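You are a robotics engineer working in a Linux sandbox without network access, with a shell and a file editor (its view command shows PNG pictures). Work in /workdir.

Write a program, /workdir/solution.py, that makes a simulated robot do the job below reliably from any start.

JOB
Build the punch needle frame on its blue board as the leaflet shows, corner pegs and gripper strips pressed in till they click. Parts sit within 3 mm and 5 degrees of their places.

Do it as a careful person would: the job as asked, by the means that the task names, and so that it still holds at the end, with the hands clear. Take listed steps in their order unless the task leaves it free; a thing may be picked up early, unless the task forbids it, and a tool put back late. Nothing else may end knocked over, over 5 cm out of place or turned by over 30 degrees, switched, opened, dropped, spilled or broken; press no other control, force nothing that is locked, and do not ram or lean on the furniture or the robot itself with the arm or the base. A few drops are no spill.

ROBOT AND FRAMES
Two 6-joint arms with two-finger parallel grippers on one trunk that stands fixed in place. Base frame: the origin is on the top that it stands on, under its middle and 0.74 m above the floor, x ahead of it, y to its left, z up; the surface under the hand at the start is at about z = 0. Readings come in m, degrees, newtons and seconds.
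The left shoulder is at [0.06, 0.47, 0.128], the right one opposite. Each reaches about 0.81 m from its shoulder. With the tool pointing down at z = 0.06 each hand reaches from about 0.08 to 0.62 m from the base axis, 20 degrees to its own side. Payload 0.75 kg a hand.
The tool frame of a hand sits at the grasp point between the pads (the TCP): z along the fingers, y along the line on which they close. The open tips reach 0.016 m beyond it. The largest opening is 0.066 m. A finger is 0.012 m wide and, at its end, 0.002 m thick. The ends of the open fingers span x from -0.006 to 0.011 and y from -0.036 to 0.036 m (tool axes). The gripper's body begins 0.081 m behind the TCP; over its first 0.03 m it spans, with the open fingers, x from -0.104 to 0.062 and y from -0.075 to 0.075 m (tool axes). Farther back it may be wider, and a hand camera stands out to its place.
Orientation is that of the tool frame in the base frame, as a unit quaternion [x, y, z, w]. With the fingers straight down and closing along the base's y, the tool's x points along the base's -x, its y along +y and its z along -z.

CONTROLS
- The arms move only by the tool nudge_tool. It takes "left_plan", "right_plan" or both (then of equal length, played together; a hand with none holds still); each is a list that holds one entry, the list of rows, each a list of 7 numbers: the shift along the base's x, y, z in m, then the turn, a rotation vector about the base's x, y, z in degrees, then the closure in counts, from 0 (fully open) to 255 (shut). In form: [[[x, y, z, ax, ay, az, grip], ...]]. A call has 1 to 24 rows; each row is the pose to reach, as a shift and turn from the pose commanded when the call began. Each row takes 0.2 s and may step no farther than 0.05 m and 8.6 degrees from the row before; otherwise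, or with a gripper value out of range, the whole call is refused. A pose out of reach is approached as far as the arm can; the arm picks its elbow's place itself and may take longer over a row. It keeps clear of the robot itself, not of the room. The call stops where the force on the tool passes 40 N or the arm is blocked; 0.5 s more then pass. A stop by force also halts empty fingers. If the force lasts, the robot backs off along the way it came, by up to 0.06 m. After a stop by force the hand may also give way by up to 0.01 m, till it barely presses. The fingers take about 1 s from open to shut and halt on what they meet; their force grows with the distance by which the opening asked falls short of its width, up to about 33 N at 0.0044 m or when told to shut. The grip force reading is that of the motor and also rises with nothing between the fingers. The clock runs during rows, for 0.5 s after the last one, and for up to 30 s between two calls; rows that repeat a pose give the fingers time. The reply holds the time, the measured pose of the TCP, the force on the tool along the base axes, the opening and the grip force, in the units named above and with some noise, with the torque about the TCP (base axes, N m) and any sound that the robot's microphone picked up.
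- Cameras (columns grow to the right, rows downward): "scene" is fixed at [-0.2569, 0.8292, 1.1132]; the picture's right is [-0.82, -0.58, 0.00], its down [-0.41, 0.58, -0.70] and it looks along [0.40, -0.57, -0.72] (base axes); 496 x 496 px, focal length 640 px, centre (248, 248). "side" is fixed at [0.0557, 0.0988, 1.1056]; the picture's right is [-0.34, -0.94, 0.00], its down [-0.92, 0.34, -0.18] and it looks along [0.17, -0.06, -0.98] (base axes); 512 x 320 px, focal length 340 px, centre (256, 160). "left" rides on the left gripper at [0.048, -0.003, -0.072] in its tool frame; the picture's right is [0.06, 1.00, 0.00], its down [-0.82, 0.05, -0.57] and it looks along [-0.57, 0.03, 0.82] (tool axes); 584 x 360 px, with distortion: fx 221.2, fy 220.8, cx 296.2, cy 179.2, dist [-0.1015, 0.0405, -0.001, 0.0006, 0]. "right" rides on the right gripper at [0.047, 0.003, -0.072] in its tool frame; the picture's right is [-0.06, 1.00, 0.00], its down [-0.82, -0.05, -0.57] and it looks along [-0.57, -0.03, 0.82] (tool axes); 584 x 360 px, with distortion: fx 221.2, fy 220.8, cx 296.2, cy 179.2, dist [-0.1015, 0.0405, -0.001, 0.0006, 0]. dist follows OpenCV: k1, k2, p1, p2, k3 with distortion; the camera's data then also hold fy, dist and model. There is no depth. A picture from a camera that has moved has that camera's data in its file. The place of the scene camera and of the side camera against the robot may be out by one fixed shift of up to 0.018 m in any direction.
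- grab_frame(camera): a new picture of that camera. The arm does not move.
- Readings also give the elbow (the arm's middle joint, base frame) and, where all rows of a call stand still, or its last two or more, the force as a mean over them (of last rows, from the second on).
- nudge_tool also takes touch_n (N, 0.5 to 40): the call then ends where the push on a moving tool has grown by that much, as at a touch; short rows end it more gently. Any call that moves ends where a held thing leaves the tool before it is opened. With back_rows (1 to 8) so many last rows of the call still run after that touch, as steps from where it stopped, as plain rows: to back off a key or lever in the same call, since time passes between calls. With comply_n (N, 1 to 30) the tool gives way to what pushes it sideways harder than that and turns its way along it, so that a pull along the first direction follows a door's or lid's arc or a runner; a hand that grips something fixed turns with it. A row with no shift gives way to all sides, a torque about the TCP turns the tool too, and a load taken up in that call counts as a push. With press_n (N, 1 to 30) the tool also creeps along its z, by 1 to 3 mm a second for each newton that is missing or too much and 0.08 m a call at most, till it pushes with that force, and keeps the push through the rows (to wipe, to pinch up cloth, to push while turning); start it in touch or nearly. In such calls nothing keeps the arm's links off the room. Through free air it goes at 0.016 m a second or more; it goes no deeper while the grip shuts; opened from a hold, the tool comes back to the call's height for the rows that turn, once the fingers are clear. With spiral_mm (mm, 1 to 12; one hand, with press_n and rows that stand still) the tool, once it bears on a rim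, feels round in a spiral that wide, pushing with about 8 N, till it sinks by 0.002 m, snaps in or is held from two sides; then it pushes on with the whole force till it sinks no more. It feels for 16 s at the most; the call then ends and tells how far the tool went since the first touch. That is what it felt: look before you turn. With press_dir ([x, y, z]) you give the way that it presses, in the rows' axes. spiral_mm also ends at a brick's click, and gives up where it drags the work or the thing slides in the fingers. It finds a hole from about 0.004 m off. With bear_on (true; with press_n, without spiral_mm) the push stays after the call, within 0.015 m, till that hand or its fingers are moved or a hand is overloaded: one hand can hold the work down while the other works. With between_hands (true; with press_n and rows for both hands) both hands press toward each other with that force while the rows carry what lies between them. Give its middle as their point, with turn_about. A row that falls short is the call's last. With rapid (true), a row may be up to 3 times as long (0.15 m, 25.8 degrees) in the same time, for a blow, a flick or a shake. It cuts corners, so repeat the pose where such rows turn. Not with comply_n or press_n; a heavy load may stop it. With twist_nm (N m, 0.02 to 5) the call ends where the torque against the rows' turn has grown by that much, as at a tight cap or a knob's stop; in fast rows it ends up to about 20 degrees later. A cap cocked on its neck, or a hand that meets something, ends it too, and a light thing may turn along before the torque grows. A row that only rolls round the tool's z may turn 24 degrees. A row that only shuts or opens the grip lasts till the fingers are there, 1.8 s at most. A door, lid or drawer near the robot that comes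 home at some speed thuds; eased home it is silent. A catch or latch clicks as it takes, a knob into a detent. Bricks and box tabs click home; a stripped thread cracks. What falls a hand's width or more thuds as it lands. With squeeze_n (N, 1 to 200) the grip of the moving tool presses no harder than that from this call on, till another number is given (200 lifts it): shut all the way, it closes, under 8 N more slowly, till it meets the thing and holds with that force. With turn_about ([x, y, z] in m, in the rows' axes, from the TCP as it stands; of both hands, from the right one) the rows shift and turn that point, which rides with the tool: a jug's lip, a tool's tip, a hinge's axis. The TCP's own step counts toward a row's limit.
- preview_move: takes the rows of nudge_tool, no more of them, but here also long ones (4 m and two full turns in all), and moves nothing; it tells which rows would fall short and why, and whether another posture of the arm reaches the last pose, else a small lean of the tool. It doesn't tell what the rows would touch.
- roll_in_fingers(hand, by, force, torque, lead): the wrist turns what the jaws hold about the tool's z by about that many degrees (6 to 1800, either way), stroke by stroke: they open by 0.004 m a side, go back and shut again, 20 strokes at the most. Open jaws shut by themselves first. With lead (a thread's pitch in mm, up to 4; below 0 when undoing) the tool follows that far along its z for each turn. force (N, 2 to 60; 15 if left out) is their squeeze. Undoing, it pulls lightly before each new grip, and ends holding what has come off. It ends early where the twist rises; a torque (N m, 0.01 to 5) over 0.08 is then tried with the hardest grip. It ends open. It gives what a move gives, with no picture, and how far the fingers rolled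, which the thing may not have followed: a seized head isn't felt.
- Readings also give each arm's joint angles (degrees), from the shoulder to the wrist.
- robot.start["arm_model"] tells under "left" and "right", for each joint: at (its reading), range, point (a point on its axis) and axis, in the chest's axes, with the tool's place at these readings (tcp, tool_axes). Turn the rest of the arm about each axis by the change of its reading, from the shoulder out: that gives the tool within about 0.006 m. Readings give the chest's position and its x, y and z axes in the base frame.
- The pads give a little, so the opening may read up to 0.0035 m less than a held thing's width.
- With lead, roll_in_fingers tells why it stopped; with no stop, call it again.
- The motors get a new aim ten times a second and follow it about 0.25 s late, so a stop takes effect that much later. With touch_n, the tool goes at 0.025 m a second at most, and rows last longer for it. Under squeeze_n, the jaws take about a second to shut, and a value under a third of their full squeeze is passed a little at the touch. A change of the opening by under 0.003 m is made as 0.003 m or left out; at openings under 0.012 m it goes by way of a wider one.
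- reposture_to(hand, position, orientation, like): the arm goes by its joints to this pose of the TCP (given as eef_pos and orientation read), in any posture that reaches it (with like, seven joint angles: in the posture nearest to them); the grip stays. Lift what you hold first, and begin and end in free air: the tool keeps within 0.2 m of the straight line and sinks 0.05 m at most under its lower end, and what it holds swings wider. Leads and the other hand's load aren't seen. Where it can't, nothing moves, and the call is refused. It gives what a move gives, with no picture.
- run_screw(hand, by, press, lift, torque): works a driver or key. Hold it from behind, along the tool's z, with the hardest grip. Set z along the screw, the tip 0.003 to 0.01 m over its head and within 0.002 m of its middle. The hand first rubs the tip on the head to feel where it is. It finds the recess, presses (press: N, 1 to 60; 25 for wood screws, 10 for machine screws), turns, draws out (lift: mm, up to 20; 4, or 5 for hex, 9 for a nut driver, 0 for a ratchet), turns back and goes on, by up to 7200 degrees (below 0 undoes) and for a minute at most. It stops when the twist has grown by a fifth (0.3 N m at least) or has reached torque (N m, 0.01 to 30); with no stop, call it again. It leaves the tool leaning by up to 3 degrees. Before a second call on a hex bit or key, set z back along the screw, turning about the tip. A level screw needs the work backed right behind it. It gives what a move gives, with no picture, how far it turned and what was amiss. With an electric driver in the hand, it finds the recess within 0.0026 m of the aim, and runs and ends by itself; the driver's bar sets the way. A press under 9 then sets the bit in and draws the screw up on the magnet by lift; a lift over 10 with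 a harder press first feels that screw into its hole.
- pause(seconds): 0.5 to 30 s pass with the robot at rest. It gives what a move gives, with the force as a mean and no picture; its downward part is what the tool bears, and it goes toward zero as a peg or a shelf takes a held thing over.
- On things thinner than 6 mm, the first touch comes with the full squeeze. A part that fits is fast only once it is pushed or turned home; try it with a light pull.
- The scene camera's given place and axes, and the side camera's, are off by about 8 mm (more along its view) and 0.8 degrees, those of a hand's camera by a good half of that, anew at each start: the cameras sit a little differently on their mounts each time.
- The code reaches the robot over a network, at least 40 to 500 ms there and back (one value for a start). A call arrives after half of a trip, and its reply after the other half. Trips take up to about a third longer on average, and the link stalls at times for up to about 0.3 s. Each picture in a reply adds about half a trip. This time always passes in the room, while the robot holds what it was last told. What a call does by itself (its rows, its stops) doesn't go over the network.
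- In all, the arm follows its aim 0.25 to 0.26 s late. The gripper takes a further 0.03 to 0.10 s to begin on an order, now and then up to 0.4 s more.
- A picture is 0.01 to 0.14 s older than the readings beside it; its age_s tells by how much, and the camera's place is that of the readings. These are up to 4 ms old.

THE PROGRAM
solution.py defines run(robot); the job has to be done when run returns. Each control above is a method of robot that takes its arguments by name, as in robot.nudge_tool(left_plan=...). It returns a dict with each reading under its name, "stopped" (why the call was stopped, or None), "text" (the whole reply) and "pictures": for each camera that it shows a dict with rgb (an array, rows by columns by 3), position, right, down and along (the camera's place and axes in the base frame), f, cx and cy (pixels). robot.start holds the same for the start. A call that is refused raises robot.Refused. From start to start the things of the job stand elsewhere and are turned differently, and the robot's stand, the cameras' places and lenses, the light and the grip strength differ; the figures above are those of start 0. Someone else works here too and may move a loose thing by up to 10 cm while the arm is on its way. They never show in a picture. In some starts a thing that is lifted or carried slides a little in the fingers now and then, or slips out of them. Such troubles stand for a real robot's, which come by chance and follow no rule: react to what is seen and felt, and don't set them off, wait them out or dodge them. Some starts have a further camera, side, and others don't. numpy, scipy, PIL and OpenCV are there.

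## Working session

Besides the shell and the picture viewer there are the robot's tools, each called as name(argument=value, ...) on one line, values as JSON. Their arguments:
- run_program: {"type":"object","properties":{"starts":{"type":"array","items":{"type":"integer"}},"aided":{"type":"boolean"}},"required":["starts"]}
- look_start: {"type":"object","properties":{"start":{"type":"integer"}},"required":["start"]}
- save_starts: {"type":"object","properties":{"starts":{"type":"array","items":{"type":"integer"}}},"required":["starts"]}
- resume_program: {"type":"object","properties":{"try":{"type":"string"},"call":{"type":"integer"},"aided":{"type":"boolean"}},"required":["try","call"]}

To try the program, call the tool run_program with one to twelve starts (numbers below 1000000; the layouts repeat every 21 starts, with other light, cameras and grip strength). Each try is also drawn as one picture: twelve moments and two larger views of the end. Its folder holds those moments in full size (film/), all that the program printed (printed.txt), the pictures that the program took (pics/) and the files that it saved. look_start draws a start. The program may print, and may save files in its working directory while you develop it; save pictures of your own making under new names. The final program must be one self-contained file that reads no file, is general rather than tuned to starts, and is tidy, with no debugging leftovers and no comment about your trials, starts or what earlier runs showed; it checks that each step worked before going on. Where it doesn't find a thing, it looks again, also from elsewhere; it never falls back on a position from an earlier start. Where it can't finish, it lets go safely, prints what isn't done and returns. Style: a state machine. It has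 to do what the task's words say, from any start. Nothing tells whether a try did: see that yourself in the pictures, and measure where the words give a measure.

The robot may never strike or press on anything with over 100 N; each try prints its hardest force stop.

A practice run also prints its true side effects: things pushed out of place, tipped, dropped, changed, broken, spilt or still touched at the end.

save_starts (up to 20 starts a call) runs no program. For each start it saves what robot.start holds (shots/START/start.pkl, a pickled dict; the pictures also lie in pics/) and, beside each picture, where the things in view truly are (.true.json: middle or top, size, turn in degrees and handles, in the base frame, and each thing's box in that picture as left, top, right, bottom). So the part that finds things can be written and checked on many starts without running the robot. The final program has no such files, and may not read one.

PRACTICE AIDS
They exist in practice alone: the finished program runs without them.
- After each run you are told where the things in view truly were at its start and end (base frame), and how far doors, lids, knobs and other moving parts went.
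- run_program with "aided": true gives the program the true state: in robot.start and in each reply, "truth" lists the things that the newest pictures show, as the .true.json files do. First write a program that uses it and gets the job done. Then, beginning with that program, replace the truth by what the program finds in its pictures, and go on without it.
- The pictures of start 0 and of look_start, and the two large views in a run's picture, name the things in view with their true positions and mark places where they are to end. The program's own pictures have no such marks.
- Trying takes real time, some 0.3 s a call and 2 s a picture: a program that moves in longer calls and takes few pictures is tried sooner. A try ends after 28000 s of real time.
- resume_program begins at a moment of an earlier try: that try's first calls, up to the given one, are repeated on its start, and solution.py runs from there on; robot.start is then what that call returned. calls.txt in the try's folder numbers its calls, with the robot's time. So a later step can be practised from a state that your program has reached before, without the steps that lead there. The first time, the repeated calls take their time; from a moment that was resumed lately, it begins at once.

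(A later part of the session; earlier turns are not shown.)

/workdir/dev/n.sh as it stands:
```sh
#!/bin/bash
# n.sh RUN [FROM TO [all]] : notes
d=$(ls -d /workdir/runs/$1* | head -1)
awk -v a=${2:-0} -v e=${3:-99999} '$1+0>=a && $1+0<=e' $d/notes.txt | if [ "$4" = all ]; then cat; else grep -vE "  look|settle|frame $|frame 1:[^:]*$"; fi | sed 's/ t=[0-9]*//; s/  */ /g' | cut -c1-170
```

run_program(starts=[142,146,147,148,149,150,151,152,153,154,155,156], aided=true)

```text
start 142: the program ran to its end; ended at 1091 s after 660 calls; force stops 0; side effects: none; picture: runs/040_start142/film.png
truly, at the start (base frame, m): long frame bar middle [0.128, 0.179, 0.017], turned 127.0 degrees; short frame bar middle [0.307, 0.185, 0.02], turned -90.0 degrees; short frame bar middle [0.393, 0.228, 0.02], turned 76.0 degrees; long gripper strip middle [0.231, -0.359, 0.015], turned -84.0 degrees; long gripper strip middle [0.275, -0.34, 0.015], turned -90.0 degrees; short gripper strip middle [0.255, -0.186, 0.015], turned -140.0 degrees; short gripper strip middle [0.436, -0.542, 0.007], turned -2.0 degrees; corner peg middle [0.207, -0.505, 0.017], turned 152.0 degrees; corner peg middle [0.153, -0.34, 0.009], turned -126.0 degrees; corner peg middle [0.291, -0.528, 0.012], turned -84.0 degrees; corner peg middle [0.439, -0.375, 0.017], turned -138.0 degrees; long frame bar middle [0.375, -0.06, 0.02], turned -88.0 degrees; yellow t-shirt middle [0.286, 0.48, 0.032], its own corners (two of the hem, then the upper outer ends) [[0.29, 0.401, 0.001], [0.282, 0.473, 0.001], [0.384, 0.529, 0.001], [0.209, 0.425, 0.001]], the middle of its top edge [0.308, 0.564, 0.005], 20% lying open; cream napkin middle [0.327, -0.642, 0.022], its own corners [[0.408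, -0.572, 0.001], [0.369, -0.693, 0.001], [0.342, -0.757, 0.001], [0.296, -0.587, 0.046]], 24% lying open; frame kit board middle [0.317, -0.095, 0.016], turned -90.0 degrees; frame leaflet middle [0.6, -0.138, 0.133], turned -92.0 degrees
truly, at the end (base frame, m): long frame bar middle [0.216, 0.173, 0.02], turned 90.0 degrees; short frame bar middle [0.295, 0.274, 0.02], turned 0.0 degrees; short frame bar middle [0.297, 0.074, 0.02], turned 1.0 degrees; long gripper strip middle [0.229, -0.357, 0.015], turned -84.0 degrees; long gripper strip middle [0.273, -0.338, 0.015], turned -90.0 degrees; short gripper strip middle [0.254, -0.184, 0.015], turned -140.0 degrees; short gripper strip middle [0.436, -0.542, 0.007], turned -2.0 degrees; corner peg middle [0.197, -0.502, 0.016], turned 123.0 degrees; corner peg middle [0.217, 0.073, 0.029], turned -152.0 degrees; corner peg middle [0.375, 0.274, 0.029], turned 60.0 degrees; corner peg middle [0.377, 0.074, 0.03], turned -57.0 degrees; long frame bar middle [0.376, 0.174, 0.02], turned -89.0 degrees; yellow t-shirt middle [0.286, 0.48, 0.032], its own corners (two of the hem, then the upper outer ends) [[0.29, 0.401, 0.001], [0.282, 0.473, 0.001], [0.384, 0.529, 0.001], [0.209, 0.425, 0.001]], the middle of its top edge [0.308, 0.564, 0.005], 20% lying open; cream napkin middle [0.327, -0.642, 0.022], its own corners [[0.408, -0.572, 0.001], [0.369, -0.693, 0.001], [0.342, -0.757, 0.001], [0.296, -0.587, 0.046]], 24% lying open; frame kit board middle [0.316, -0.093, 0.016], turned -90.0 degrees; frame leaflet middle [0.6, -0.138, 0.133], turned -92.0 degrees
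Not done: peg, long strip, long strip, short strip, short strip.

start 146: the program ran to its end; ended at 2207 s after 1212 calls; force stops 0; side effects: none; picture: runs/040_start146/film.png
truly, at the start (base frame, m): long frame bar middle [0.136, 0.231, 0.018], turned 30.0 degrees; short frame bar middle [0.307, 0.285, 0.02], turned -90.0 degrees; short frame bar middle [0.403, 0.359, 0.02], turned -84.0 degrees; long gripper strip middle [0.217, -0.24, 0.015], turned -90.0 degrees; long gripper strip middle [0.275, -0.24, 0.015], turned -90.0 degrees; short gripper strip middle [0.267, -0.104, 0.015], turned 135.0 degrees; short gripper strip middle [0.391, -0.24, 0.015], turned -90.0 degrees; corner peg middle [0.139, -0.297, 0.009], turned -77.0 degrees; corner peg middle [0.147, -0.25, 0.009], turned 28.0 degrees; corner peg middle [0.391, -0.45, 0.009], turned -102.0 degrees; corner peg middle [0.453, -0.288, 0.017], turned 170.0 degrees; long frame bar middle [0.387, 0.005, 0.02], turned -90.0 degrees; frame kit board middle [0.317, 0.005, 0.016], turned -90.0 degrees; frame leaflet middle [0.618, -0.044, 0.133], turned -85.0 degrees; cream napkin middle [0.327, -0.542, 0.022], its own corners [[0.408, -0.472, 0.001], [0.369, -0.593, 0.001], [0.342, -0.657, 0.001], [0.296, -0.487, 0.046]], 24% lying open
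truly, at the end (base frame, m): long frame bar middle [0.374, 0.176, 0.02], turned 91.0 degrees; short frame bar middle [0.292, 0.275, 0.02], turned 1.0 degrees; short frame bar middle [0.296, 0.074, 0.02], turned 1.0 degrees; long gripper strip middle [0.374, 0.176, 0.035], turned 91.0 degrees; long gripper strip middle [0.214, 0.172, 0.035], turned 91.0 degrees; short gripper strip middle [0.292, 0.275, 0.035], turned -179.0 degrees; short gripper strip middle [0.296, 0.074, 0.035], turned -178.0 degrees; corner peg middle [0.372, 0.276, 0.03], turned 62.0 degrees; corner peg middle [0.376, 0.076, 0.029], turned -28.0 degrees; corner peg middle [0.212, 0.272, 0.029], turned -116.0 degrees; corner peg middle [0.216, 0.072, 0.029], turned -119.0 degrees; long frame bar middle [0.214, 0.172, 0.02], turned -89.0 degrees; cream napkin middle [0.327, -0.542, 0.022], its own corners [[0.407, -0.47, 0.001], [0.369, -0.593, 0.001], [0.342, -0.657, 0.001], [0.297, -0.487, 0.046]], 24% lying open; yellow t-shirt middle [0.286, 0.58, 0.032], its own corners (two of the hem, then the upper outer ends) [[0.29, 0.501, 0.001], [0.282, 0.573, 0.001], [0.384, 0.629, 0.001], [0.209, 0.525, 0.001]], the middle of its top edge [0.308, 0.664, 0.005], 20% lying open; frame kit board middle [0.317, 0.005, 0.016], turned -90.0 degrees
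The frame is built.

start 147: the program ran to its end; ended at 1913 s after 1094 calls; force stops 0; side effects: none; picture: runs/040_start147/film.png
truly, at the start (base frame, m): long frame bar middle [0.199, 0.273, 0.02], turned 66.0 degrees; short frame bar middle [0.307, 0.335, 0.02], turned -90.0 degrees; short frame bar middle [0.424, 0.396, 0.02], turned -98.0 degrees; long gripper strip middle [0.226, -0.211, 0.015], turned 81.0 degrees; long gripper strip middle [0.275, -0.19, 0.015], turned -90.0 degrees; short gripper strip middle [0.333, -0.19, 0.015], turned -90.0 degrees; short gripper strip middle [0.442, -0.288, 0.015], turned 76.0 degrees; corner peg middle [0.156, -0.187, 0.009], turned 137.0 degrees; corner peg middle [0.275, -0.33, 0.028], turned -90.0 degrees; corner peg middle [0.302, -0.293, 0.017], turned 84.0 degrees; corner peg middle [0.347, -0.294, 0.017], turned 165.0 degrees; long frame bar middle [0.422, 0.059, 0.02], turned -78.0 degrees; frame kit board middle [0.317, 0.055, 0.016], turned -90.0 degrees; frame leaflet middle [0.592, 0.037, 0.133], turned -92.0 degrees; cream napkin middle [0.327, -0.492, 0.022], its own corners [[0.408, -0.422, 0.001], [0.369, -0.543, 0.001], [0.342, -0.607, 0.001], [0.297, -0.437, 0.045]], 24% lying open
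truly, at the end (base frame, m): long frame bar middle [0.22, 0.144, 0.02], turned -90.0 degrees; short frame bar middle [0.3, 0.244, 0.02], turned 0.0 degrees; short frame bar middle [0.3, 0.044, 0.02], turned 0.0 degrees; long gripper strip middle [0.38, 0.144, 0.035], turned 90.0 degrees; long gripper strip middle [0.22, 0.144, 0.035], turned -90.0 degrees; short gripper strip middle [0.3, 0.244, 0.035], turned -180.0 degrees; short gripper strip middle [0.3, 0.044, 0.035], turned 0.0 degrees; corner peg middle [0.22, 0.244, 0.029], turned 178.0 degrees; corner peg middle [0.38, 0.044, 0.029], turned -120.0 degrees; corner peg middle [0.22, 0.044, 0.029], turned -147.0 degrees; corner peg middle [0.38, 0.244, 0.029], turned 58.0 degrees; long frame bar middle [0.38, 0.144, 0.02], turned -90.0 degrees; cream napkin middle [0.327, -0.492, 0.022], its own corners [[0.408, -0.422, 0.001], [0.369, -0.543, 0.001], [0.342, -0.607, 0.001], [0.297, -0.437, 0.045]], 24% lying open; yellow t-shirt middle [0.286, 0.63, 0.032], its own corners (two of the hem, then the upper outer ends) [[0.29, 0.551, 0.001], [0.282, 0.623, 0.001], [0.384, 0.679, 0.001], [0.209, 0.575, 0.001]], the middle of its top edge [0.308, 0.714, 0.005], 20% lying open; frame kit board middle [0.317, 0.055, 0.016], turned -90.0 degrees
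The frame is built.

start 148: the program ran to its end; ended at 2697 s after 1326 calls; force stops 0; side effects: none; picture: runs/040_start148/film.png
truly, at the start (base frame, m): long frame bar middle [0.232, 0.395, 0.02], turned -90.0 degrees; short frame bar middle [0.313, 0.392, 0.02], turned 85.0 degrees; short frame bar middle [0.382, 0.385, 0.02], turned -90.0 degrees; long gripper strip middle [0.217, -0.14, 0.015], turned -90.0 degrees; long gripper strip middle [0.275, -0.14, 0.015], turned -90.0 degrees; short gripper strip middle [0.15, -0.02, 0.007], turned -100.0 degrees; short gripper strip middle [0.391, -0.14, 0.015], turned -90.0 degrees; corner peg middle [0.181, -0.136, 0.017], turned 127.0 degrees; corner peg middle [0.165, -0.181, 0.011], turned 143.0 degrees; corner peg middle [0.45, -0.25, 0.017], turned 87.0 degrees; corner peg middle [0.416, -0.308, 0.017], turned 69.0 degrees; long frame bar middle [0.327, 0.031, 0.02], turned 178.0 degrees; frame kit board middle [0.317, 0.105, 0.016], turned -90.0 degrees; frame leaflet middle [0.61, 0.107, 0.133], turned -98.0 degrees; cream napkin middle [0.327, -0.442, 0.022], its own corners [[0.408, -0.372, 0.001], [0.369, -0.493, 0.001], [0.342, -0.557, 0.001], [0.297, -0.387, 0.045]], 24% lying open
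truly, at the end (base frame, m): long frame bar middle [0.378, 0.138, 0.02], turned -91.0 degrees; short frame bar middle [0.297, 0.039, 0.02], turned 179.0 degrees; short frame bar middle [0.3, 0.239, 0.02], turned -1.0 degrees; long gripper strip middle [0.218, 0.14, 0.035], turned -91.0 degrees; long gripper strip middle [0.378, 0.138, 0.035], turned -91.0 degrees; short gripper strip middle [0.3, 0.239, 0.035], turned -1.0 degrees; short gripper strip middle [0.297, 0.039, 0.035], turned 179.0 degrees; corner peg middle [0.217, 0.04, 0.029], turned -122.0 degrees; corner peg middle [0.219, 0.24, 0.029], turned 120.0 degrees; corner peg middle [0.379, 0.238, 0.029], turned 54.0 degrees; corner peg middle [0.377, 0.038, 0.029], turned -30.0 degrees; long frame bar middle [0.218, 0.14, 0.02], turned 89.0 degrees; cream napkin middle [0.327, -0.442, 0.022], its own corners [[0.408, -0.372, 0.001], [0.369, -0.493, 0.001], [0.342, -0.557, 0.001], [0.297, -0.387, 0.045]], 24% lying open; yellow t-shirt middle [0.286, 0.68, 0.032], its own corners (two of the hem, then the upper outer ends) [[0.29, 0.601, 0.001], [0.282, 0.673, 0.001], [0.384, 0.729, 0.001], [0.209, 0.625, 0.001]], the middle of its top edge [0.308, 0.764, 0.005], 20% lying open; frame kit board middle [0.318, 0.104, 0.016], turned -90.0 degrees
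The frame is built.

start 149: the program ran to its end; ended at 1633 s after 1032 calls; force stops 0; side effects: none; picture: runs/040_start149/film.png
truly, at the start (base frame, m): long frame bar middle [0.232, 0.342, 0.02], turned 97.0 degrees; short frame bar middle [0.307, 0.385, 0.02], turned -90.0 degrees; short frame bar middle [0.415, 0.41, 0.02], turned 101.0 degrees; long gripper strip middle [0.162, -0.315, 0.014], turned 176.0 degrees; long gripper strip middle [0.176, -0.151, 0.015], turned -35.0 degrees; short gripper strip middle [0.333, -0.14, 0.015], turned -90.0 degrees; short gripper strip middle [0.456, -0.175, 0.015], turned -123.0 degrees; corner peg middle [0.199, -0.254, 0.017], turned -164.0 degrees; corner peg middle [0.137, -0.221, 0.009], turned 145.0 degrees; corner peg middle [0.381, -0.313, 0.017], turned 9.0 degrees; corner peg middle [0.31, -0.311, 0.017], turned 167.0 degrees; long frame bar middle [0.33, 0.082, 0.02], turned 76.0 degrees; frame kit board middle [0.317, 0.105, 0.016], turned -90.0 degrees; frame leaflet middle [0.605, 0.114, 0.133], turned -89.0 degrees; cream napkin middle [0.327, -0.442, 0.022], its own corners [[0.408, -0.372, 0.001], [0.369, -0.493, 0.001], [0.342, -0.557, 0.001], [0.297, -0.387, 0.045]], 24% lying open
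truly, at the end (base frame, m): long frame bar middle [0.219, 0.129, 0.02], turned 91.0 degrees; short frame bar middle [0.3, 0.031, 0.02], turned 1.0 degrees; short frame bar middle [0.297, 0.23, 0.02], turned -179.0 degrees; long gripper strip middle [0.379, 0.131, 0.035], turned 91.0 degrees; long gripper strip middle [0.219, 0.129, 0.035], turned 91.0 degrees; short gripper strip middle [0.3, 0.031, 0.035], turned -179.0 degrees; short gripper strip middle [0.297, 0.23, 0.035], turned -179.0 degrees; corner peg middle [0.38, 0.031, 0.029], turned -29.0 degrees; corner peg middle [0.22, 0.029, 0.029], turned -91.0 degrees; corner peg middle [0.378, 0.231, 0.029], turned 62.0 degrees; corner peg middle [0.218, 0.229, 0.029], turned 164.0 degrees; long frame bar middle [0.379, 0.131, 0.02], turned 91.0 degrees; cream napkin middle [0.327, -0.442, 0.022], its own corners [[0.408, -0.372, 0.001], [0.369, -0.493, 0.001], [0.342, -0.557, 0.001], [0.297, -0.387, 0.045]], 24% lying open; yellow t-shirt middle [0.286, 0.68, 0.032], its own corners (two of the hem, then the upper outer ends) [[0.29, 0.601, 0.001], [0.282, 0.673, 0.001], [0.384, 0.729, 0.001], [0.209, 0.625, 0.001]], the middle of its top edge [0.308, 0.764, 0.005], 20% lying open; frame kit board middle [0.317, 0.105, 0.016], turned -90.0 degrees
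The frame is built.

start 150: the program ran to its end; ended at 1535 s after 1029 calls; force stops 0; side effects: none; picture: runs/040_start150/film.png
truly, at the start (base frame, m): long frame bar middle [0.217, 0.239, 0.02], turned -91.0 degrees; short frame bar middle [0.307, 0.285, 0.02], turned -90.0 degrees; short frame bar middle [0.38, 0.312, 0.02], turned -78.0 degrees; long gripper strip middle [0.171, -0.265, 0.015], turned -10.0 degrees; long gripper strip middle [0.275, -0.24, 0.015], turned -90.0 degrees; short gripper strip middle [0.325, -0.3, 0.015], turned 96.0 degrees; short gripper strip middle [0.372, -0.24, 0.015], turned -89.0 degrees; corner peg middle [0.248, -0.345, 0.017], turned 143.0 degrees; corner peg middle [0.181, -0.343, 0.017], turned 93.0 degrees; corner peg middle [0.37, -0.34, 0.017], turned 142.0 degrees; corner peg middle [0.413, -0.333, 0.017], turned 71.0 degrees; long frame bar middle [0.361, 0.038, 0.02], turned -115.0 degrees; frame kit board middle [0.317, 0.005, 0.016], turned -90.0 degrees; frame leaflet middle [0.603, -0.047, 0.133], turned -95.0 degrees; cream napkin middle [0.327, -0.542, 0.022], its own corners [[0.408, -0.472, 0.001], [0.369, -0.593, 0.001], [0.342, -0.657, 0.001], [0.297, -0.487, 0.045]], 24% lying open
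truly, at the end (base frame, m): long frame bar middle [0.219, 0.173, 0.02], turned -90.0 degrees; short frame bar middle [0.299, 0.273, 0.02], turned 0.0 degrees; short frame bar middle [0.3, 0.074, 0.02], turned 0.0 degrees; long gripper strip middle [0.219, 0.173, 0.035], turned 90.0 degrees; long gripper strip middle [0.379, 0.174, 0.035], turned -90.0 degrees; short gripper strip middle [0.299, 0.273, 0.035], turned 0.0 degrees; short gripper strip middle [0.3, 0.074, 0.035], turned -180.0 degrees; corner peg middle [0.38, 0.074, 0.029], turned -29.0 degrees; corner peg middle [0.219, 0.273, 0.029], turned 91.0 degrees; corner peg middle [0.22, 0.073, 0.029], turned -117.0 degrees; long frame bar middle [0.379, 0.174, 0.02], turned -90.0 degrees; cream napkin middle [0.327, -0.542, 0.022], its own corners [[0.408, -0.472, 0.001], [0.369, -0.593, 0.001], [0.342, -0.657, 0.001], [0.297, -0.487, 0.045]], 24% lying open; yellow t-shirt middle [0.286, 0.58, 0.032], its own corners (two of the hem, then the upper outer ends) [[0.29, 0.501, 0.001], [0.282, 0.573, 0.001], [0.384, 0.629, 0.001], [0.209, 0.525, 0.001]], the middle of its top edge [0.308, 0.664, 0.005], 20% lying open; frame kit board middle [0.317, 0.005, 0.016], turned -90.0 degrees
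The frame is built.

start 151: the program ran to its end; ended at 1711 s after 1026 calls; force stops 0; side effects: none; picture: runs/040_start151/film.png
truly, at the start (base frame, m): long frame bar middle [0.232, 0.445, 0.02], turned -90.0 degrees; short frame bar middle [0.307, 0.435, 0.02], turned -90.0 degrees; short frame bar middle [0.437, 0.507, 0.02], turned 96.0 degrees; long gripper strip middle [0.015, -0.168, 0.007], turned -64.0 degrees; long gripper strip middle [0.275, -0.09, 0.015], turned -90.0 degrees; short gripper strip middle [0.279, 0.057, 0.015], turned 24.0 degrees; short gripper strip middle [0.43, -0.136, 0.015], turned 47.0 degrees; corner peg middle [0.144, -0.058, 0.009], turned 164.0 degrees; corner peg middle [0.224, -0.198, 0.017], turned 23.0 degrees; corner peg middle [0.41, -0.29, 0.009], turned -94.0 degrees; corner peg middle [0.333, -0.179, 0.017], turned 100.0 degrees; long frame bar middle [0.319, 0.205, 0.02], turned 149.0 degrees; frame kit board middle [0.317, 0.155, 0.016], turned -90.0 degrees; frame leaflet middle [0.593, 0.143, 0.133], turned -89.0 degrees; cream napkin middle [0.327, -0.392, 0.022], its own corners [[0.408, -0.322, 0.001], [0.369, -0.443, 0.001], [0.342, -0.507, 0.001], [0.296, -0.337, 0.046]], 24% lying open
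truly, at the end (base frame, m): long frame bar middle [0.218, 0.166, 0.02], turned -89.0 degrees; short frame bar middle [0.3, 0.068, 0.02], turned 1.0 degrees; short frame bar middle [0.296, 0.268, 0.02], turned -179.0 degrees; long gripper strip middle [0.218, 0.166, 0.035], turned -89.0 degrees; long gripper strip middle [0.378, 0.17, 0.035], turned 91.0 degrees; short gripper strip middle [0.3, 0.068, 0.035], turned 1.0 degrees; short gripper strip middle [0.296, 0.268, 0.035], turned 1.0 degrees; corner peg middle [0.22, 0.066, 0.029], turned 36.0 degrees; corner peg middle [0.216, 0.266, 0.029], turned 94.0 degrees; corner peg middle [0.376, 0.27, 0.029], turned -29.0 degrees; corner peg middle [0.38, 0.07, 0.029], turned -57.0 degrees; long frame bar middle [0.378, 0.17, 0.02], turned 91.0 degrees; cream napkin middle [0.327, -0.392, 0.022], its own corners [[0.408, -0.322, 0.001], [0.369, -0.443, 0.001], [0.342, -0.507, 0.001], [0.297, -0.337, 0.046]], 24% lying open; yellow t-shirt middle [0.286, 0.73, 0.032], its own corners (two of the hem, then the upper outer ends) [[0.29, 0.651, 0.001], [0.282, 0.723, 0.001], [0.384, 0.779, 0.001], [0.209, 0.675, 0.001]], the middle of its top edge [0.308, 0.814, 0.005], 20% lying open; frame kit board middle [0.317, 0.155, 0.016], turned -90.0 degrees; frame leaflet middle [0.593, 0.143, 0.133], turned -89.0 degrees
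The frame is built.

start 152: the program ran to its end; ended at 1433 s after 802 calls; force stops 0; side effects: none; picture: runs/040_start152/film.png
truly, at the start (base frame, m): long frame bar middle [0.125, 0.29, 0.018], turned -1.0 degrees; short frame bar middle [0.307, 0.335, 0.02], turned -90.0 degrees; short frame bar middle [0.382, 0.335, 0.02], turned -90.0 degrees; long gripper strip middle [0.165, -0.277, 0.014], turned -175.0 degrees; long gripper strip middle [0.275, -0.19, 0.015], turned -90.0 degrees; short gripper strip middle [0.281, -0.032, 0.015], turned -163.0 degrees; short gripper strip middle [0.434, -0.283, 0.015], turned 159.0 degrees; corner peg middle [0.154, -0.328, 0.009], turned -67.0 degrees; corner peg middle [0.213, -0.207, 0.017], turned 149.0 degrees; corner peg middle [0.332, -0.282, 0.017], turned -165.0 degrees; corner peg middle [0.38, -0.235, 0.017], turned -118.0 degrees; long frame bar middle [0.308, 0.125, 0.02], turned -165.0 degrees; frame kit board middle [0.317, 0.055, 0.016], turned -90.0 degrees; cream napkin middle [0.327, -0.492, 0.022], its own corners [[0.408, -0.422, 0.001], [0.369, -0.543, 0.001], [0.342, -0.607, 0.001], [0.297, -0.437, 0.045]], 24% lying open; frame leaflet middle [0.605, 0.019, 0.133], turned -84.0 degrees
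truly, at the end (base frame, m): long frame bar middle [0.217, 0.179, 0.02], turned 90.0 degrees; short frame bar middle [0.298, 0.276, 0.02], turned -2.0 degrees; short frame bar middle [0.296, 0.076, 0.02], turned -2.0 degrees; long gripper strip middle [0.217, 0.179, 0.035], turned 90.0 degrees; long gripper strip middle [0.275, -0.19, 0.015], turned -89.0 degrees; short gripper strip middle [0.281, -0.032, 0.015], turned -163.0 degrees; short gripper strip middle [0.434, -0.283, 0.015], turned 159.0 degrees; corner peg middle [0.376, 0.074, 0.029], turned -61.0 degrees; corner peg middle [0.218, 0.279, 0.029], turned 116.0 degrees; corner peg middle [0.378, 0.274, 0.029], turned 29.0 degrees; corner peg middle [0.216, 0.079, 0.029], turned -151.0 degrees; long frame bar middle [0.377, 0.174, 0.02], turned -90.0 degrees; cream napkin middle [0.327, -0.492, 0.022], its own corners [[0.408, -0.422, 0.001], [0.369, -0.543, 0.001], [0.342, -0.607, 0.001], [0.297, -0.437, 0.045]], 24% lying open; yellow t-shirt middle [0.286, 0.63, 0.032], its own corners (two of the hem, then the upper outer ends) [[0.29, 0.551, 0.001], [0.282, 0.623, 0.001], [0.384, 0.679, 0.001], [0.209, 0.575, 0.001]], the middle of its top edge [0.308, 0.714, 0.005], 20% lying open; frame kit board middle [0.317, 0.055, 0.016], turned -90.0 degrees
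Not done: long strip, short strip, short strip.

start 153: the program ran to its end; ended at 1497 s after 1020 calls; force stops 0; side effects: none; picture: runs/040_start153/film.png
truly, at the start (base frame, m): long frame bar middle [0.232, 0.395, 0.02], turned -90.0 degrees; short frame bar middle [0.307, 0.385, 0.02], turned -90.0 degrees; short frame bar middle [0.413, 0.461, 0.02], turned -54.0 degrees; long gripper strip middle [0.187, -0.167, 0.015], turned 71.0 degrees; long gripper strip middle [0.275, -0.14, 0.015], turned -90.0 degrees; short gripper strip middle [0.333, -0.14, 0.015], turned -90.0 degrees; short gripper strip middle [0.473, -0.276, 0.007], turned -88.0 degrees; corner peg middle [0.124, -0.202, 0.009], turned 117.0 degrees; corner peg middle [0.144, -0.326, 0.009], turned -105.0 degrees; corner peg middle [0.423, -0.175, 0.017], turned 179.0 degrees; corner peg middle [0.313, -0.224, 0.017], turned 102.0 degrees; long frame bar middle [0.311, 0.103, 0.02], turned 148.0 degrees; frame kit board middle [0.317, 0.105, 0.016], turned -90.0 degrees; frame leaflet middle [0.613, 0.112, 0.133], turned -95.0 degrees; cream napkin middle [0.327, -0.442, 0.022], its own corners [[0.408, -0.372, 0.001], [0.369, -0.493, 0.001], [0.342, -0.557, 0.001], [0.297, -0.387, 0.045]], 24% lying open
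truly, at the end (base frame, m): long frame bar middle [0.217, 0.134, 0.02], turned 91.0 degrees; short frame bar middle [0.299, 0.034, 0.02], turned 0.0 degrees; short frame bar middle [0.295, 0.234, 0.02], turned 0.0 degrees; long gripper strip middle [0.217, 0.134, 0.035], turned 91.0 degrees; long gripper strip middle [0.377, 0.135, 0.035], turned -89.0 degrees; short gripper strip middle [0.299, 0.034, 0.035], turned -180.0 degrees; short gripper strip middle [0.295, 0.234, 0.035], turned 0.0 degrees; corner peg middle [0.215, 0.234, 0.029], turned -177.0 degrees; corner peg middle [0.379, 0.035, 0.03], turned -26.0 degrees; corner peg middle [0.219, 0.034, 0.029], turned -84.0 degrees; corner peg middle [0.375, 0.235, 0.029], turned 59.0 degrees; long frame bar middle [0.377, 0.135, 0.02], turned 91.0 degrees; cream napkin middle [0.327, -0.442, 0.022], its own corners [[0.408, -0.372, 0.001], [0.369, -0.493, 0.001], [0.342, -0.557, 0.001], [0.297, -0.387, 0.045]], 24% lying open; yellow t-shirt middle [0.286, 0.68, 0.032], its own corners (two of the hem, then the upper outer ends) [[0.29, 0.601, 0.001], [0.282, 0.673, 0.001], [0.384, 0.729, 0.001], [0.209, 0.625, 0.001]], the middle of its top edge [0.308, 0.764, 0.005], 20% lying open; frame kit board middle [0.317, 0.105, 0.016], turned -90.0 degrees
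The frame is built.

start 154: the program ran to its end; ended at 1848 s after 984 calls; force stops 0; side effects: none; picture: runs/040_start154/film.png
truly, at the start (base frame, m): long frame bar middle [0.214, 0.342, 0.02], turned 89.0 degrees; short frame bar middle [0.307, 0.385, 0.02], turned -90.0 degrees; short frame bar middle [0.407, 0.427, 0.02], turned 111.0 degrees; long gripper strip middle [0.236, -0.13, 0.015], turned -60.0 degrees; long gripper strip middle [0.051, -0.272, 0.007], turned -113.0 degrees; short gripper strip middle [0.321, -0.128, 0.015], turned -103.0 degrees; short gripper strip middle [0.403, -0.117, 0.015], turned 113.0 degrees; corner peg middle [0.192, -0.246, 0.017], turned -117.0 degrees; corner peg middle [0.235, -0.313, 0.017], turned -33.0 degrees; corner peg middle [0.392, -0.246, 0.017], turned 61.0 degrees; corner peg middle [0.435, -0.329, 0.011], turned -135.0 degrees; long frame bar middle [0.312, 0.098, 0.02], turned 32.0 degrees; frame kit board middle [0.317, 0.105, 0.016], turned -90.0 degrees; frame leaflet middle [0.596, 0.08, 0.133], turned -90.0 degrees; cream napkin middle [0.327, -0.442, 0.022], its own corners [[0.408, -0.372, 0.001], [0.369, -0.493, 0.001], [0.342, -0.557, 0.001], [0.297, -0.387, 0.045]], 24% lying open
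truly, at the end (base frame, m): long frame bar middle [0.217, 0.134, 0.02], turned -91.0 degrees; short frame bar middle [0.299, 0.234, 0.02], turned 0.0 degrees; short frame bar middle [0.296, 0.034, 0.02], turned 180.0 degrees; long gripper strip middle [0.377, 0.133, 0.035], turned -91.0 degrees; long gripper strip middle [0.217, 0.134, 0.035], turned 89.0 degrees; short gripper strip middle [0.296, 0.034, 0.035], turned 180.0 degrees; short gripper strip middle [0.299, 0.234, 0.035], turned 0.0 degrees; corner peg middle [0.219, 0.234, 0.029], turned 137.0 degrees; corner peg middle [0.216, 0.034, 0.029], turned -116.0 degrees; corner peg middle [0.379, 0.233, 0.029], turned 59.0 degrees; corner peg middle [0.376, 0.033, 0.029], turned 1.0 degrees; long frame bar middle [0.377, 0.133, 0.02], turned 89.0 degrees; cream napkin middle [0.327, -0.442, 0.022], its own corners [[0.408, -0.372, 0.001], [0.369, -0.493, 0.001], [0.342, -0.557, 0.001], [0.297, -0.387, 0.045]], 24% lying open; yellow t-shirt middle [0.286, 0.68, 0.032], its own corners (two of the hem, then the upper outer ends) [[0.29, 0.601, 0.001], [0.282, 0.673, 0.001], [0.384, 0.729, 0.001], [0.209, 0.625, 0.001]], the middle of its top edge [0.308, 0.764, 0.005], 20% lying open; frame kit board middle [0.317, 0.105, 0.016], turned -90.0 degrees
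The frame is built.

start 155: the program ran to its end; ended at 1529 s after 1025 calls; force stops 0; side effects: none; picture: runs/040_start155/film.png
truly, at the start (base frame, m): long frame bar middle [0.216, 0.348, 0.02], turned -86.0 degrees; short frame bar middle [0.307, 0.385, 0.02], turned -90.0 degrees; short frame bar middle [0.465, 0.411, 0.02], turned -16.0 degrees; long gripper strip middle [0.16, -0.242, 0.014], turned -145.0 degrees; long gripper strip middle [0.281, -0.19, 0.015], turned 64.0 degrees; short gripper strip middle [0.239, 0.026, 0.015], turned -149.0 degrees; short gripper strip middle [0.4, -0.167, 0.015], turned 137.0 degrees; corner peg middle [0.123, -0.155, 0.009], turned -124.0 degrees; corner peg middle [0.132, -0.319, 0.009], turned -26.0 degrees; corner peg middle [0.429, -0.265, 0.017], turned 92.0 degrees; corner peg middle [0.452, -0.35, 0.009], turned -87.0 degrees; long frame bar middle [0.435, 0.075, 0.02], turned -87.0 degrees; frame kit board middle [0.317, 0.105, 0.016], turned -90.0 degrees; frame leaflet middle [0.602, 0.057, 0.133], turned -94.0 degrees; cream napkin middle [0.327, -0.442, 0.022], its own corners [[0.408, -0.372, 0.001], [0.369, -0.493, 0.001], [0.342, -0.557, 0.001], [0.297, -0.387, 0.045]], 24% lying open
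truly, at the end (base frame, m): long frame bar middle [0.214, 0.138, 0.02], turned 90.0 degrees; short frame bar middle [0.293, 0.238, 0.02], turned 1.0 degrees; short frame bar middle [0.294, 0.038, 0.02], turned 1.0 degrees; long gripper strip middle [0.214, 0.138, 0.035], turned 90.0 degrees; long gripper strip middle [0.374, 0.139, 0.035], turned 90.0 degrees; short gripper strip middle [0.293, 0.238, 0.035], turned -179.0 degrees; short gripper strip middle [0.294, 0.038, 0.035], turned 0.0 degrees; corner peg middle [0.214, 0.038, 0.029], turned -149.0 degrees; corner peg middle [0.213, 0.238, 0.029], turned -32.0 degrees; corner peg middle [0.373, 0.239, 0.029], turned 60.0 degrees; corner peg middle [0.374, 0.039, 0.029], turned -179.0 degrees; long frame bar middle [0.374, 0.139, 0.02], turned -90.0 degrees; cream napkin middle [0.327, -0.442, 0.022], its own corners [[0.408, -0.372, 0.001], [0.369, -0.493, 0.001], [0.342, -0.557, 0.001], [0.297, -0.387, 0.045]], 24% lying open; yellow t-shirt middle [0.286, 0.68, 0.032], its own corners (two of the hem, then the upper outer ends) [[0.29, 0.601, 0.001], [0.282, 0.673, 0.001], [0.384, 0.729, 0.001], [0.209, 0.625, 0.001]], the middle of its top edge [0.308, 0.764, 0.005], 20% lying open; frame kit board middle [0.317, 0.105, 0.016], turned -90.0 degrees
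The frame is built.

start 156: the program ran to its end; ended at 1674 s after 1078 calls; force stops 0; side effects: none; picture: runs/040_start156/film.png
truly, at the start (base frame, m): long frame bar middle [0.195, 0.379, 0.02], turned -100.0 degrees; short frame bar middle [0.307, 0.385, 0.02], turned -90.0 degrees; short frame bar middle [0.382, 0.385, 0.02], turned -90.0 degrees; long gripper strip middle [0.177, -0.134, 0.015], turned -141.0 degrees; long gripper strip middle [0.275, -0.14, 0.015], turned -90.0 degrees; short gripper strip middle [0.096, 0.024, 0.007], turned 117.0 degrees; short gripper strip middle [0.416, -0.123, 0.015], turned -51.0 degrees; corner peg middle [0.215, -0.225, 0.017], turned 97.0 degrees; corner peg middle [0.146, -0.29, 0.009], turned -49.0 degrees; corner peg middle [0.317, -0.225, 0.017], turned -120.0 degrees; corner peg middle [0.435, -0.257, 0.017], turned -135.0 degrees; long frame bar middle [0.401, 0.094, 0.02], turned 100.0 degrees; frame kit board middle [0.317, 0.105, 0.016], turned -90.0 degrees; frame leaflet middle [0.611, 0.11, 0.133], turned -97.0 degrees; cream napkin middle [0.327, -0.442, 0.022], its own corners [[0.408, -0.372, 0.001], [0.369, -0.493, 0.001], [0.342, -0.557, 0.001], [0.297, -0.387, 0.045]], 24% lying open
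truly, at the end (base frame, m): long frame bar middle [0.377, 0.138, 0.02], turned -91.0 degrees; short frame bar middle [0.298, 0.24, 0.02], turned -1.0 degrees; short frame bar middle [0.296, 0.04, 0.02], turned -1.0 degrees; long gripper strip middle [0.217, 0.141, 0.035], turned -90.0 degrees; long gripper strip middle [0.377, 0.138, 0.035], turned -91.0 degrees; short gripper strip middle [0.296, 0.04, 0.035], turned -1.0 degrees; short gripper strip middle [0.298, 0.24, 0.035], turned -1.0 degrees; corner peg middle [0.216, 0.041, 0.029], turned -120.0 degrees; corner peg middle [0.378, 0.238, 0.029], turned 60.0 degrees; corner peg middle [0.376, 0.038, 0.029], turned -62.0 degrees; corner peg middle [0.218, 0.241, 0.029], turned 148.0 degrees; long frame bar middle [0.217, 0.141, 0.02], turned -91.0 degrees; cream napkin middle [0.327, -0.442, 0.022], its own corners [[0.408, -0.372, 0.001], [0.369, -0.493, 0.001], [0.342, -0.557, 0.001], [0.297, -0.387, 0.045]], 24% lying open; yellow t-shirt middle [0.286, 0.68, 0.032], its own corners (two of the hem, then the upper outer ends) [[0.29, 0.601, 0.001], [0.282, 0.673, 0.001], [0.384, 0.729, 0.001], [0.209, 0.625, 0.001]], the middle of its top edge [0.308, 0.764, 0.005], 20% lying open; frame kit board middle [0.317, 0.105, 0.016], turned -90.0 degrees
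The frame is built.
```

```bash
cd /workdir/dev; python3 s.py 040; ./n.sh 040_start142 500 700 | cut -c1-140 | tail -60
```

```text
040_start142 L16 |49:1L F |99:3L S |124:2L F |177:4L F vv nudges2 checkp3 |252:3L F vv nudges3 |315:9R H F v + |383:12R H F v + |452:10R H F v + |523:11R 
     <536 the fingers missed the peg> checkp7 |548:11R 
     <552 the fingers have no room round the peg> 
     <556 no way to bring a peg to its place was found> checkp11 
     <565 no way to bring a peg to its place was found> checkp11 
     <575 no way to bring a peg to its place was found> checkp11 
     <585 no way to bring a peg to its place was found> checkp11 
     <595 no way to bring a peg to its place was found> checkp11 
     <605 no way to bring a peg to its place was found> checkp11 lost[11] searchp11 
     <618 no way to bring a peg to its place was found> checkp11 
     <627 no way to bring a peg to its place was found> checkp11 
     <637 no way to bring a peg to its place was found> checkp11 
     <647 no way to bring a peg to its place was found> checkp11 
     <657 no way to bring a peg to its place was found> END 660 cpu79
040_start146 L20 lost[1] |50:2L F searchp1 lost[1] searchp1 lost[1] searchp1 lost[1] searchp1 lost[1] searchp1 checkp2 |158:3L S |184:1L F checkp2 |248:2L H S |310:2L F |368:3L F vv nudges3 |436:4L F vv nudges2 
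     <494 the short bar is not where it was> checkp4 nudges2 |524:9R H F v + |590:12R H F vv + |673:11R H F v + |752:10R H F v + |837:6R F v - presss8 + |909:5R S |935:5L F v - presss9 + |1022:8L F v - presss10 + |1087:7R F v - presss11 + I presss7 
     <1182 the peg is not where it was> checkp12 I END 1212 cpu88
040_start147 L0 |50:2L F |105:1L F |156:3L F vv nudges3 |223:4L F vv nudges2 |295:10R 
     <300 the peg is not where it was> checkp10 |309:10R H F vv + |390:11R H F v + |467:12R H F v + |536:9R S |565:9R H F vv + |658:5R F v - presss8 + |728:6L S |759:6L F v - presss9 + |846:8R F vvv - |933:8L F v - presss10 + |999:7R F v - presss11 + I END 1094 cpu46
040_start148 L1 lost[1,7] |50:2L 
     <55 the long bar is not where it was> checkp2 lost[1,7] |66:2L F searchp1 lost[1,7] searchp1 lost[1,7] searchp1 lost[1,7] searchp1 lost[1,7] searchp1 lost[1,7] searchp1 lost[1,7] searchp1 lost[1] searchp1 lost[1] searchp1 lost[1] searchp1 lost[1] searchp1 lost[1] searchp1 lost[1] searchp1 lost[1] searchp1 lost[1] searchp1 lost[1] searchp1 lost[1] searchp1 lost[1] searchp1 lost[1] searchp1 lost[1] searchp1 lost[1] searchp1 lost[1] searchp1 |295:1L F |346:3L F vv nudges2 |417:4L F vv nudges3 |484:12R H F vv + |581:10R H F v + |654:9R H F vv + |735:11R 
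     <741 the peg is not where it was> checkp11 |752:11R S |779:11R H F v + |861:5L F v + |908:6L F v - presss9 + checkp7 lost[7] searchp7 lost[7] searchp7 lost[7] searchp7 checkp7 lost[7] searchp7 lost[7] searchp7 lost[7] searchp7 lost[7] searchp7 lost[7] searchp7 lost[7] searchp7 lost[7] searchp7 checkp7 lost[7] searchp7 |1141:7R H F v - presss10 + |1232:8R F v - presss11 + I END 1326 cpu148
040_start149 L2 |50:1L F |101:2L F |154:3L 
     <157 the short bar is not where it was> checkp3 |167:3L F vv nudges2 |234:4L F vv nudges3 |300:12R H F vv + |395:11R H F v + |473:10R H F v + |560:9R H F v + |650:5R F v - presss8 + |729:6R F vv - presss9 + |825:8R F vv - presss11 + |921:7R S |946:7L F vvv + I END 1032 cpu45
040_start150 L3 |50:1L F |98:3L S |126:2L F |177:3L F vv nudges3 |248:4L F vv nudges2 |317:9R H F v + |385:12R H F v + |459:10R 
     <466 the peg is not where it was> checkp10 |479:10R H F v + |551:11R H F v + |642:5R F v - presss8 + |718:6R S |746:6L F v - presss9 + |827:7R F vvv - presss11 + |927:8R S |954:8L F v - presss10 + I END 1029 cpu43
040_start151 L4 |50:2L F |104:8L S |130:1L F |183:3L F vv nudges2 |251:4L F vv nudges3 |317:9R H F vv + |402:11R H F vv + |489:10R H F vvvv + |611:12R H F v + |694:5L F v - presss9 + |770:6R F v - presss8 + |851:8L F v - presss11 + |916:7R S |944:7L F v - presss10 + I END 1026 cpu39
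040_start152 L5 |50:2L S |74:1L F |115:3L S |146:2L F |193:3L F vv nudges3 |255:4L F vv nudges2 |322:11R H F v + |399:12R H F vv + |493:10R H F v + |566:9R H F vv + |667:5R |678:5R F v - presss8 + |740:6L 
     <757 a move of the left arm was refused> 
     <760 a move of the left arm was refused> 
     <763 a move of the left arm was refused> 
     <766 a move of the left arm was refused> 
     <769 a move of the left arm was refused> 
     <772 a move of the left arm was refused> 
     <775 a move of the left arm was refused> 
     <778 a move of the left arm was refused> 
     <781 a move of the left arm was refused> 
     <784 a move of the left arm was refused> 
     <787 a move of the left arm was refused> 
     <790 a move of the left arm was refused> 
     <793 a move of the left arm was refused> 
     <796 a move of the left arm was refused> S 
     <797 a move of the left arm was refused> END 802 cpu34
040_start153 L6 |50:2L F |104:1L F |152:3L 
     <156 the short bar is not where it was> checkp3 |166:3L 
     <171 the short bar is not where it was> checkp3 |181:3L F vv nudges2 |247:4L F vv nudges3 |315:9R H F v + |395:10R H F v + |467:12R H F v + |536:11R H F vv + |633:5R F v - presss8 + |697:6L 
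     <714 the long strip slipped out of the left hand> searchp6 |729:6L F v - presss9 + checkp7 |830:8R F v - presss11 + |900:7R H F v - presss10 + I END 1020 cpu45
040_start154 L7 |50:2L F |101:1L F |156:3L F vv nudges3 |226:4L 
     <231 the short bar is not where it was> checkp4 |241:4L F vv nudges2 |308:12R H F v + |378:9R H F v + |444:11R H F v + |519:10R H F v + |603:6L F v - presss9 + |678:5R F v - |739:5L F v + |793:7R F v - presss11 + |871:8L S |897:8L F v - presss10 + I END 984 cpu40
040_start155 L8 |50:1L F |92:8L S |119:2L F |174:4L F vv nudges2 |240:3L F vv nudges3 |307:9R H F v + |384:12R H F v + |458:11R 
     <463 the peg is not where it was> checkp11 |474:10R S |500:10R H F v + 
     <572 no way to bring a peg to its place was found> checkp11 |583:11R S |609:11R H F v + |692:6R F v - presss8 + |768:5R F v - presss9 + |852:8L F v - presss10 + |931:7R F v - presss11 + I END 1025 cpu49
040_start156 L9 lost[1] |50:2L F searchp1 lost[1] searchp1 lost[1] searchp1 lost[1] searchp1 lost[1] searchp1 lost[1] searchp1 lost[1] searchp1 lost[1] searchp1 lost[1] searchp1 lost[1] searchp1 lost[1] searchp1 lost[1] searchp1 |201:1L 
     <211 the left arm didn't get there: out of reach> |215:1L F |264:3L F vv nudges3 |332:4L F vv nudges2 |398:9R H F v + |480:12R H F v + |556:10R H F vv + |641:11R H F v + |732:5R F v - presss8 + |798:6L F v - presss9 + |876:7R S |905:7L F v - presss10 + |979:8R F v - presss11 + I END 1078 cpu87
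509 lower [[-1.1, 0.7, -2.5]] F[-3. 1. 0.] (1)
511 insert True (9)
517 ! nudge_tool snap 
518 push True -1.3/6/0 -4.2/6/3 -2.5/9/3 -1.3/10/1 -2.4/10/4 -3.8/13/4 -0.1/0/1 drift [-0.3 -0. ]
523 frame 1:[1. 0.5 0.3] 5:[0.1 0.1 0.1]C
523 PICK p11 [right c14.4 o22 g[ 2.6 1.1 12. ] at]
536 SETBACK the fingers missed the peg
536 RECOVER
540 CHECK p7
548 find_parts lost [] 1s
548 PICK p11 [right c15.5 o22 g[ 2.6 1.1 12. ] at]
552 SETBACK the fingers have no room round the peg
552 RECOVER
556 SETBACK no way to bring a peg to its place was found
556 RECOVER
558 CHECK p11
565 SETBACK no way to bring a peg to its place was found
565 RECOVER
567 CHECK p11
575 SETBACK no way to bring a peg to its place was found
575 RECOVER
577 CHECK p11
585 SETBACK no way to bring a peg to its place was found
585 RECOVER
587 CHECK p11
595 find_parts lost [] 2s
595 SETBACK no way to bring a peg to its place was found
595 RECOVER
597 CHECK p11
605 find_parts lost [] 1s
605 SETBACK no way to bring a peg to its place was found
605 RECOVER
607 CHECK p11
611 find_parts lost [11] 2s
611 SEARCH p11
618 find_parts lost [] 2s
618 SETBACK no way to bring a peg to its place was found
618 RECOVER
620 CHECK p11
627 SETBACK no way to bring a peg to its place was found
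627 RECOVER
629 CHECK p11
637 SETBACK no way to bring a peg to its place was found
637 RECOVER
639 CHECK p11
647 SETBACK no way to bring a peg to its place was found
647 RECOVER
649 CHECK p11
657 SETBACK no way to bring a peg to its place was found
657 final 0:[0. 0. 0.] 1:[1.1 0.4 0.3] 2:[0.1 0.5 0.1] 3:[0.2 0.1 0. ] 5:[0.1 0.1 0.1] 6:[0.3 0.2 0.1] 7:[0.1 0.1 0. ]
657 FINISH
657 RECOVER
660 END cpu 79 setbacks 13
```

```bash
cd /workdir/dev; ./n.sh 040_start152 590 810 | cut -c1-140 | tail -70
```

```text
610 take w16.5 [ 0.8 -0. -0.3 -0. -0.1 0. ] (11)
619 FIT s4 p9 [left c0.2 o36 g[-0.4 0.1 2.7] at[0.21 0.28 0.04]]
630 lower [[1.9, -4.5, 0.2]] F[-5. 6. 14.] (3)
641 lower [[-1.5, 1.2, -3.4]] F[ 1. -1. 5.] (1)
643 insert True (20)
652 ! nudge_tool snap 
653 push True -2.4/8/1 -1.7/6/0 -2.0/5/1 -1.5/8/1 -1.2/8/1 -1.6/11/1 -0.8/15/1 -2.5/10/1 -1.5/11/2 -0.7/-4/1 drift [-0.3 0.8]
658 frame 1:[1.5 1.1 0.1] 4:[0. 0.1 0.1]C
658 EXAMINE p5
664 ribbing 12.9 (0)
664 ribbing 0.0 (0)
664 ribbing 0.0 (0)
664 ribbing 1.1 (0)
664 EXAMINE p6
667 ribbing 16.2 (0)
667 ribbing 0.0 (0)
667 ribbing 0.0 (0)
667 ribbing 0.9 (0)
667 PICK p5 [right c4.2 o32 g[-60. 0. 0.8] at]
678 PICK p5 [right c4.2 o32 g[60. -0. 0.8] at]
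690 take w12.3 [ 0.3 0. -1.3 -0. 0.2 0. ] (8)
693 FIT s8 p5 [right c2.2 o32 g[59.6 -0.1 -0. ] at[0.21 0.18 0.04]]
699 ribbing 11.7 (0)
708 lower [[0.6, 2.0, -1.1], [0.6, 2.0, -1.3]] F[-0. -3. 3.] (2)
710 insert True (11)
713 push False -0.8/5/3 -0.9/13/1 0.1/4/6 drift [-0.1 1.1]
718 GAUGE s8
723 frame 1:[2.8 1.4 0.2] 8:[0.6 0.4 2.2]
723 PRESS s8
735 ! nudge_tool snap 
736 push True -1.4/11/3 -0.2/20/2 -0.7/22/3 0.3/-0/1 drift [ 0.1 -0.2]
740 frame 1:[3. 0.8 0.2] 8:[0. 0.1 0.3]C
740 PICK p6 [left c4.6 o32 g[32. -0. 0.8] at]
756 take w12.3 [-2.8 0. -2.6 0. -0.1 0. ] (13)
757 SETBACK a move of the left arm was refused
757 RECOVER
760 SETBACK a move of the left arm was refused
760 RECOVER
763 SETBACK a move of the left arm was refused
763 RECOVER
766 SETBACK a move of the left arm was refused
766 RECOVER
769 SETBACK a move of the left arm was refused
769 RECOVER
772 SETBACK a move of the left arm was refused
772 RECOVER
775 SETBACK a move of the left arm was refused
775 RECOVER
778 SETBACK a move of the left arm was refused
778 RECOVER
781 SETBACK a move of the left arm was refused
781 RECOVER
784 SETBACK a move of the left arm was refused
784 RECOVER
787 SETBACK a move of the left arm was refused
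787 RECOVER
790 SETBACK a move of the left arm was refused
790 RECOVER
793 SETBACK a move of the left arm was refused
793 final 0:[0. 0. 0.] 1:[3. 0.9 0.2] 2:[0.4 0.2 0.2] 3:[0. 0.3 0.1] 4:[0.2 0.1 0.5] 5:[0.2 0.1 0. ] 6:[0. 0.1 0.3] 7:[0.2 0.2 0.1] 8:[0. 0.
793 FINISH
793 RECOVER
796 SETBACK a move of the left arm was refused
796 SET_DOWN p6 [left c8.0 o32 g[33.2 -0. -2.9] at[0.27 0.41 0.02]]
797 SETBACK a move of the left arm was refused
802 END cpu 34 setbacks 13
```

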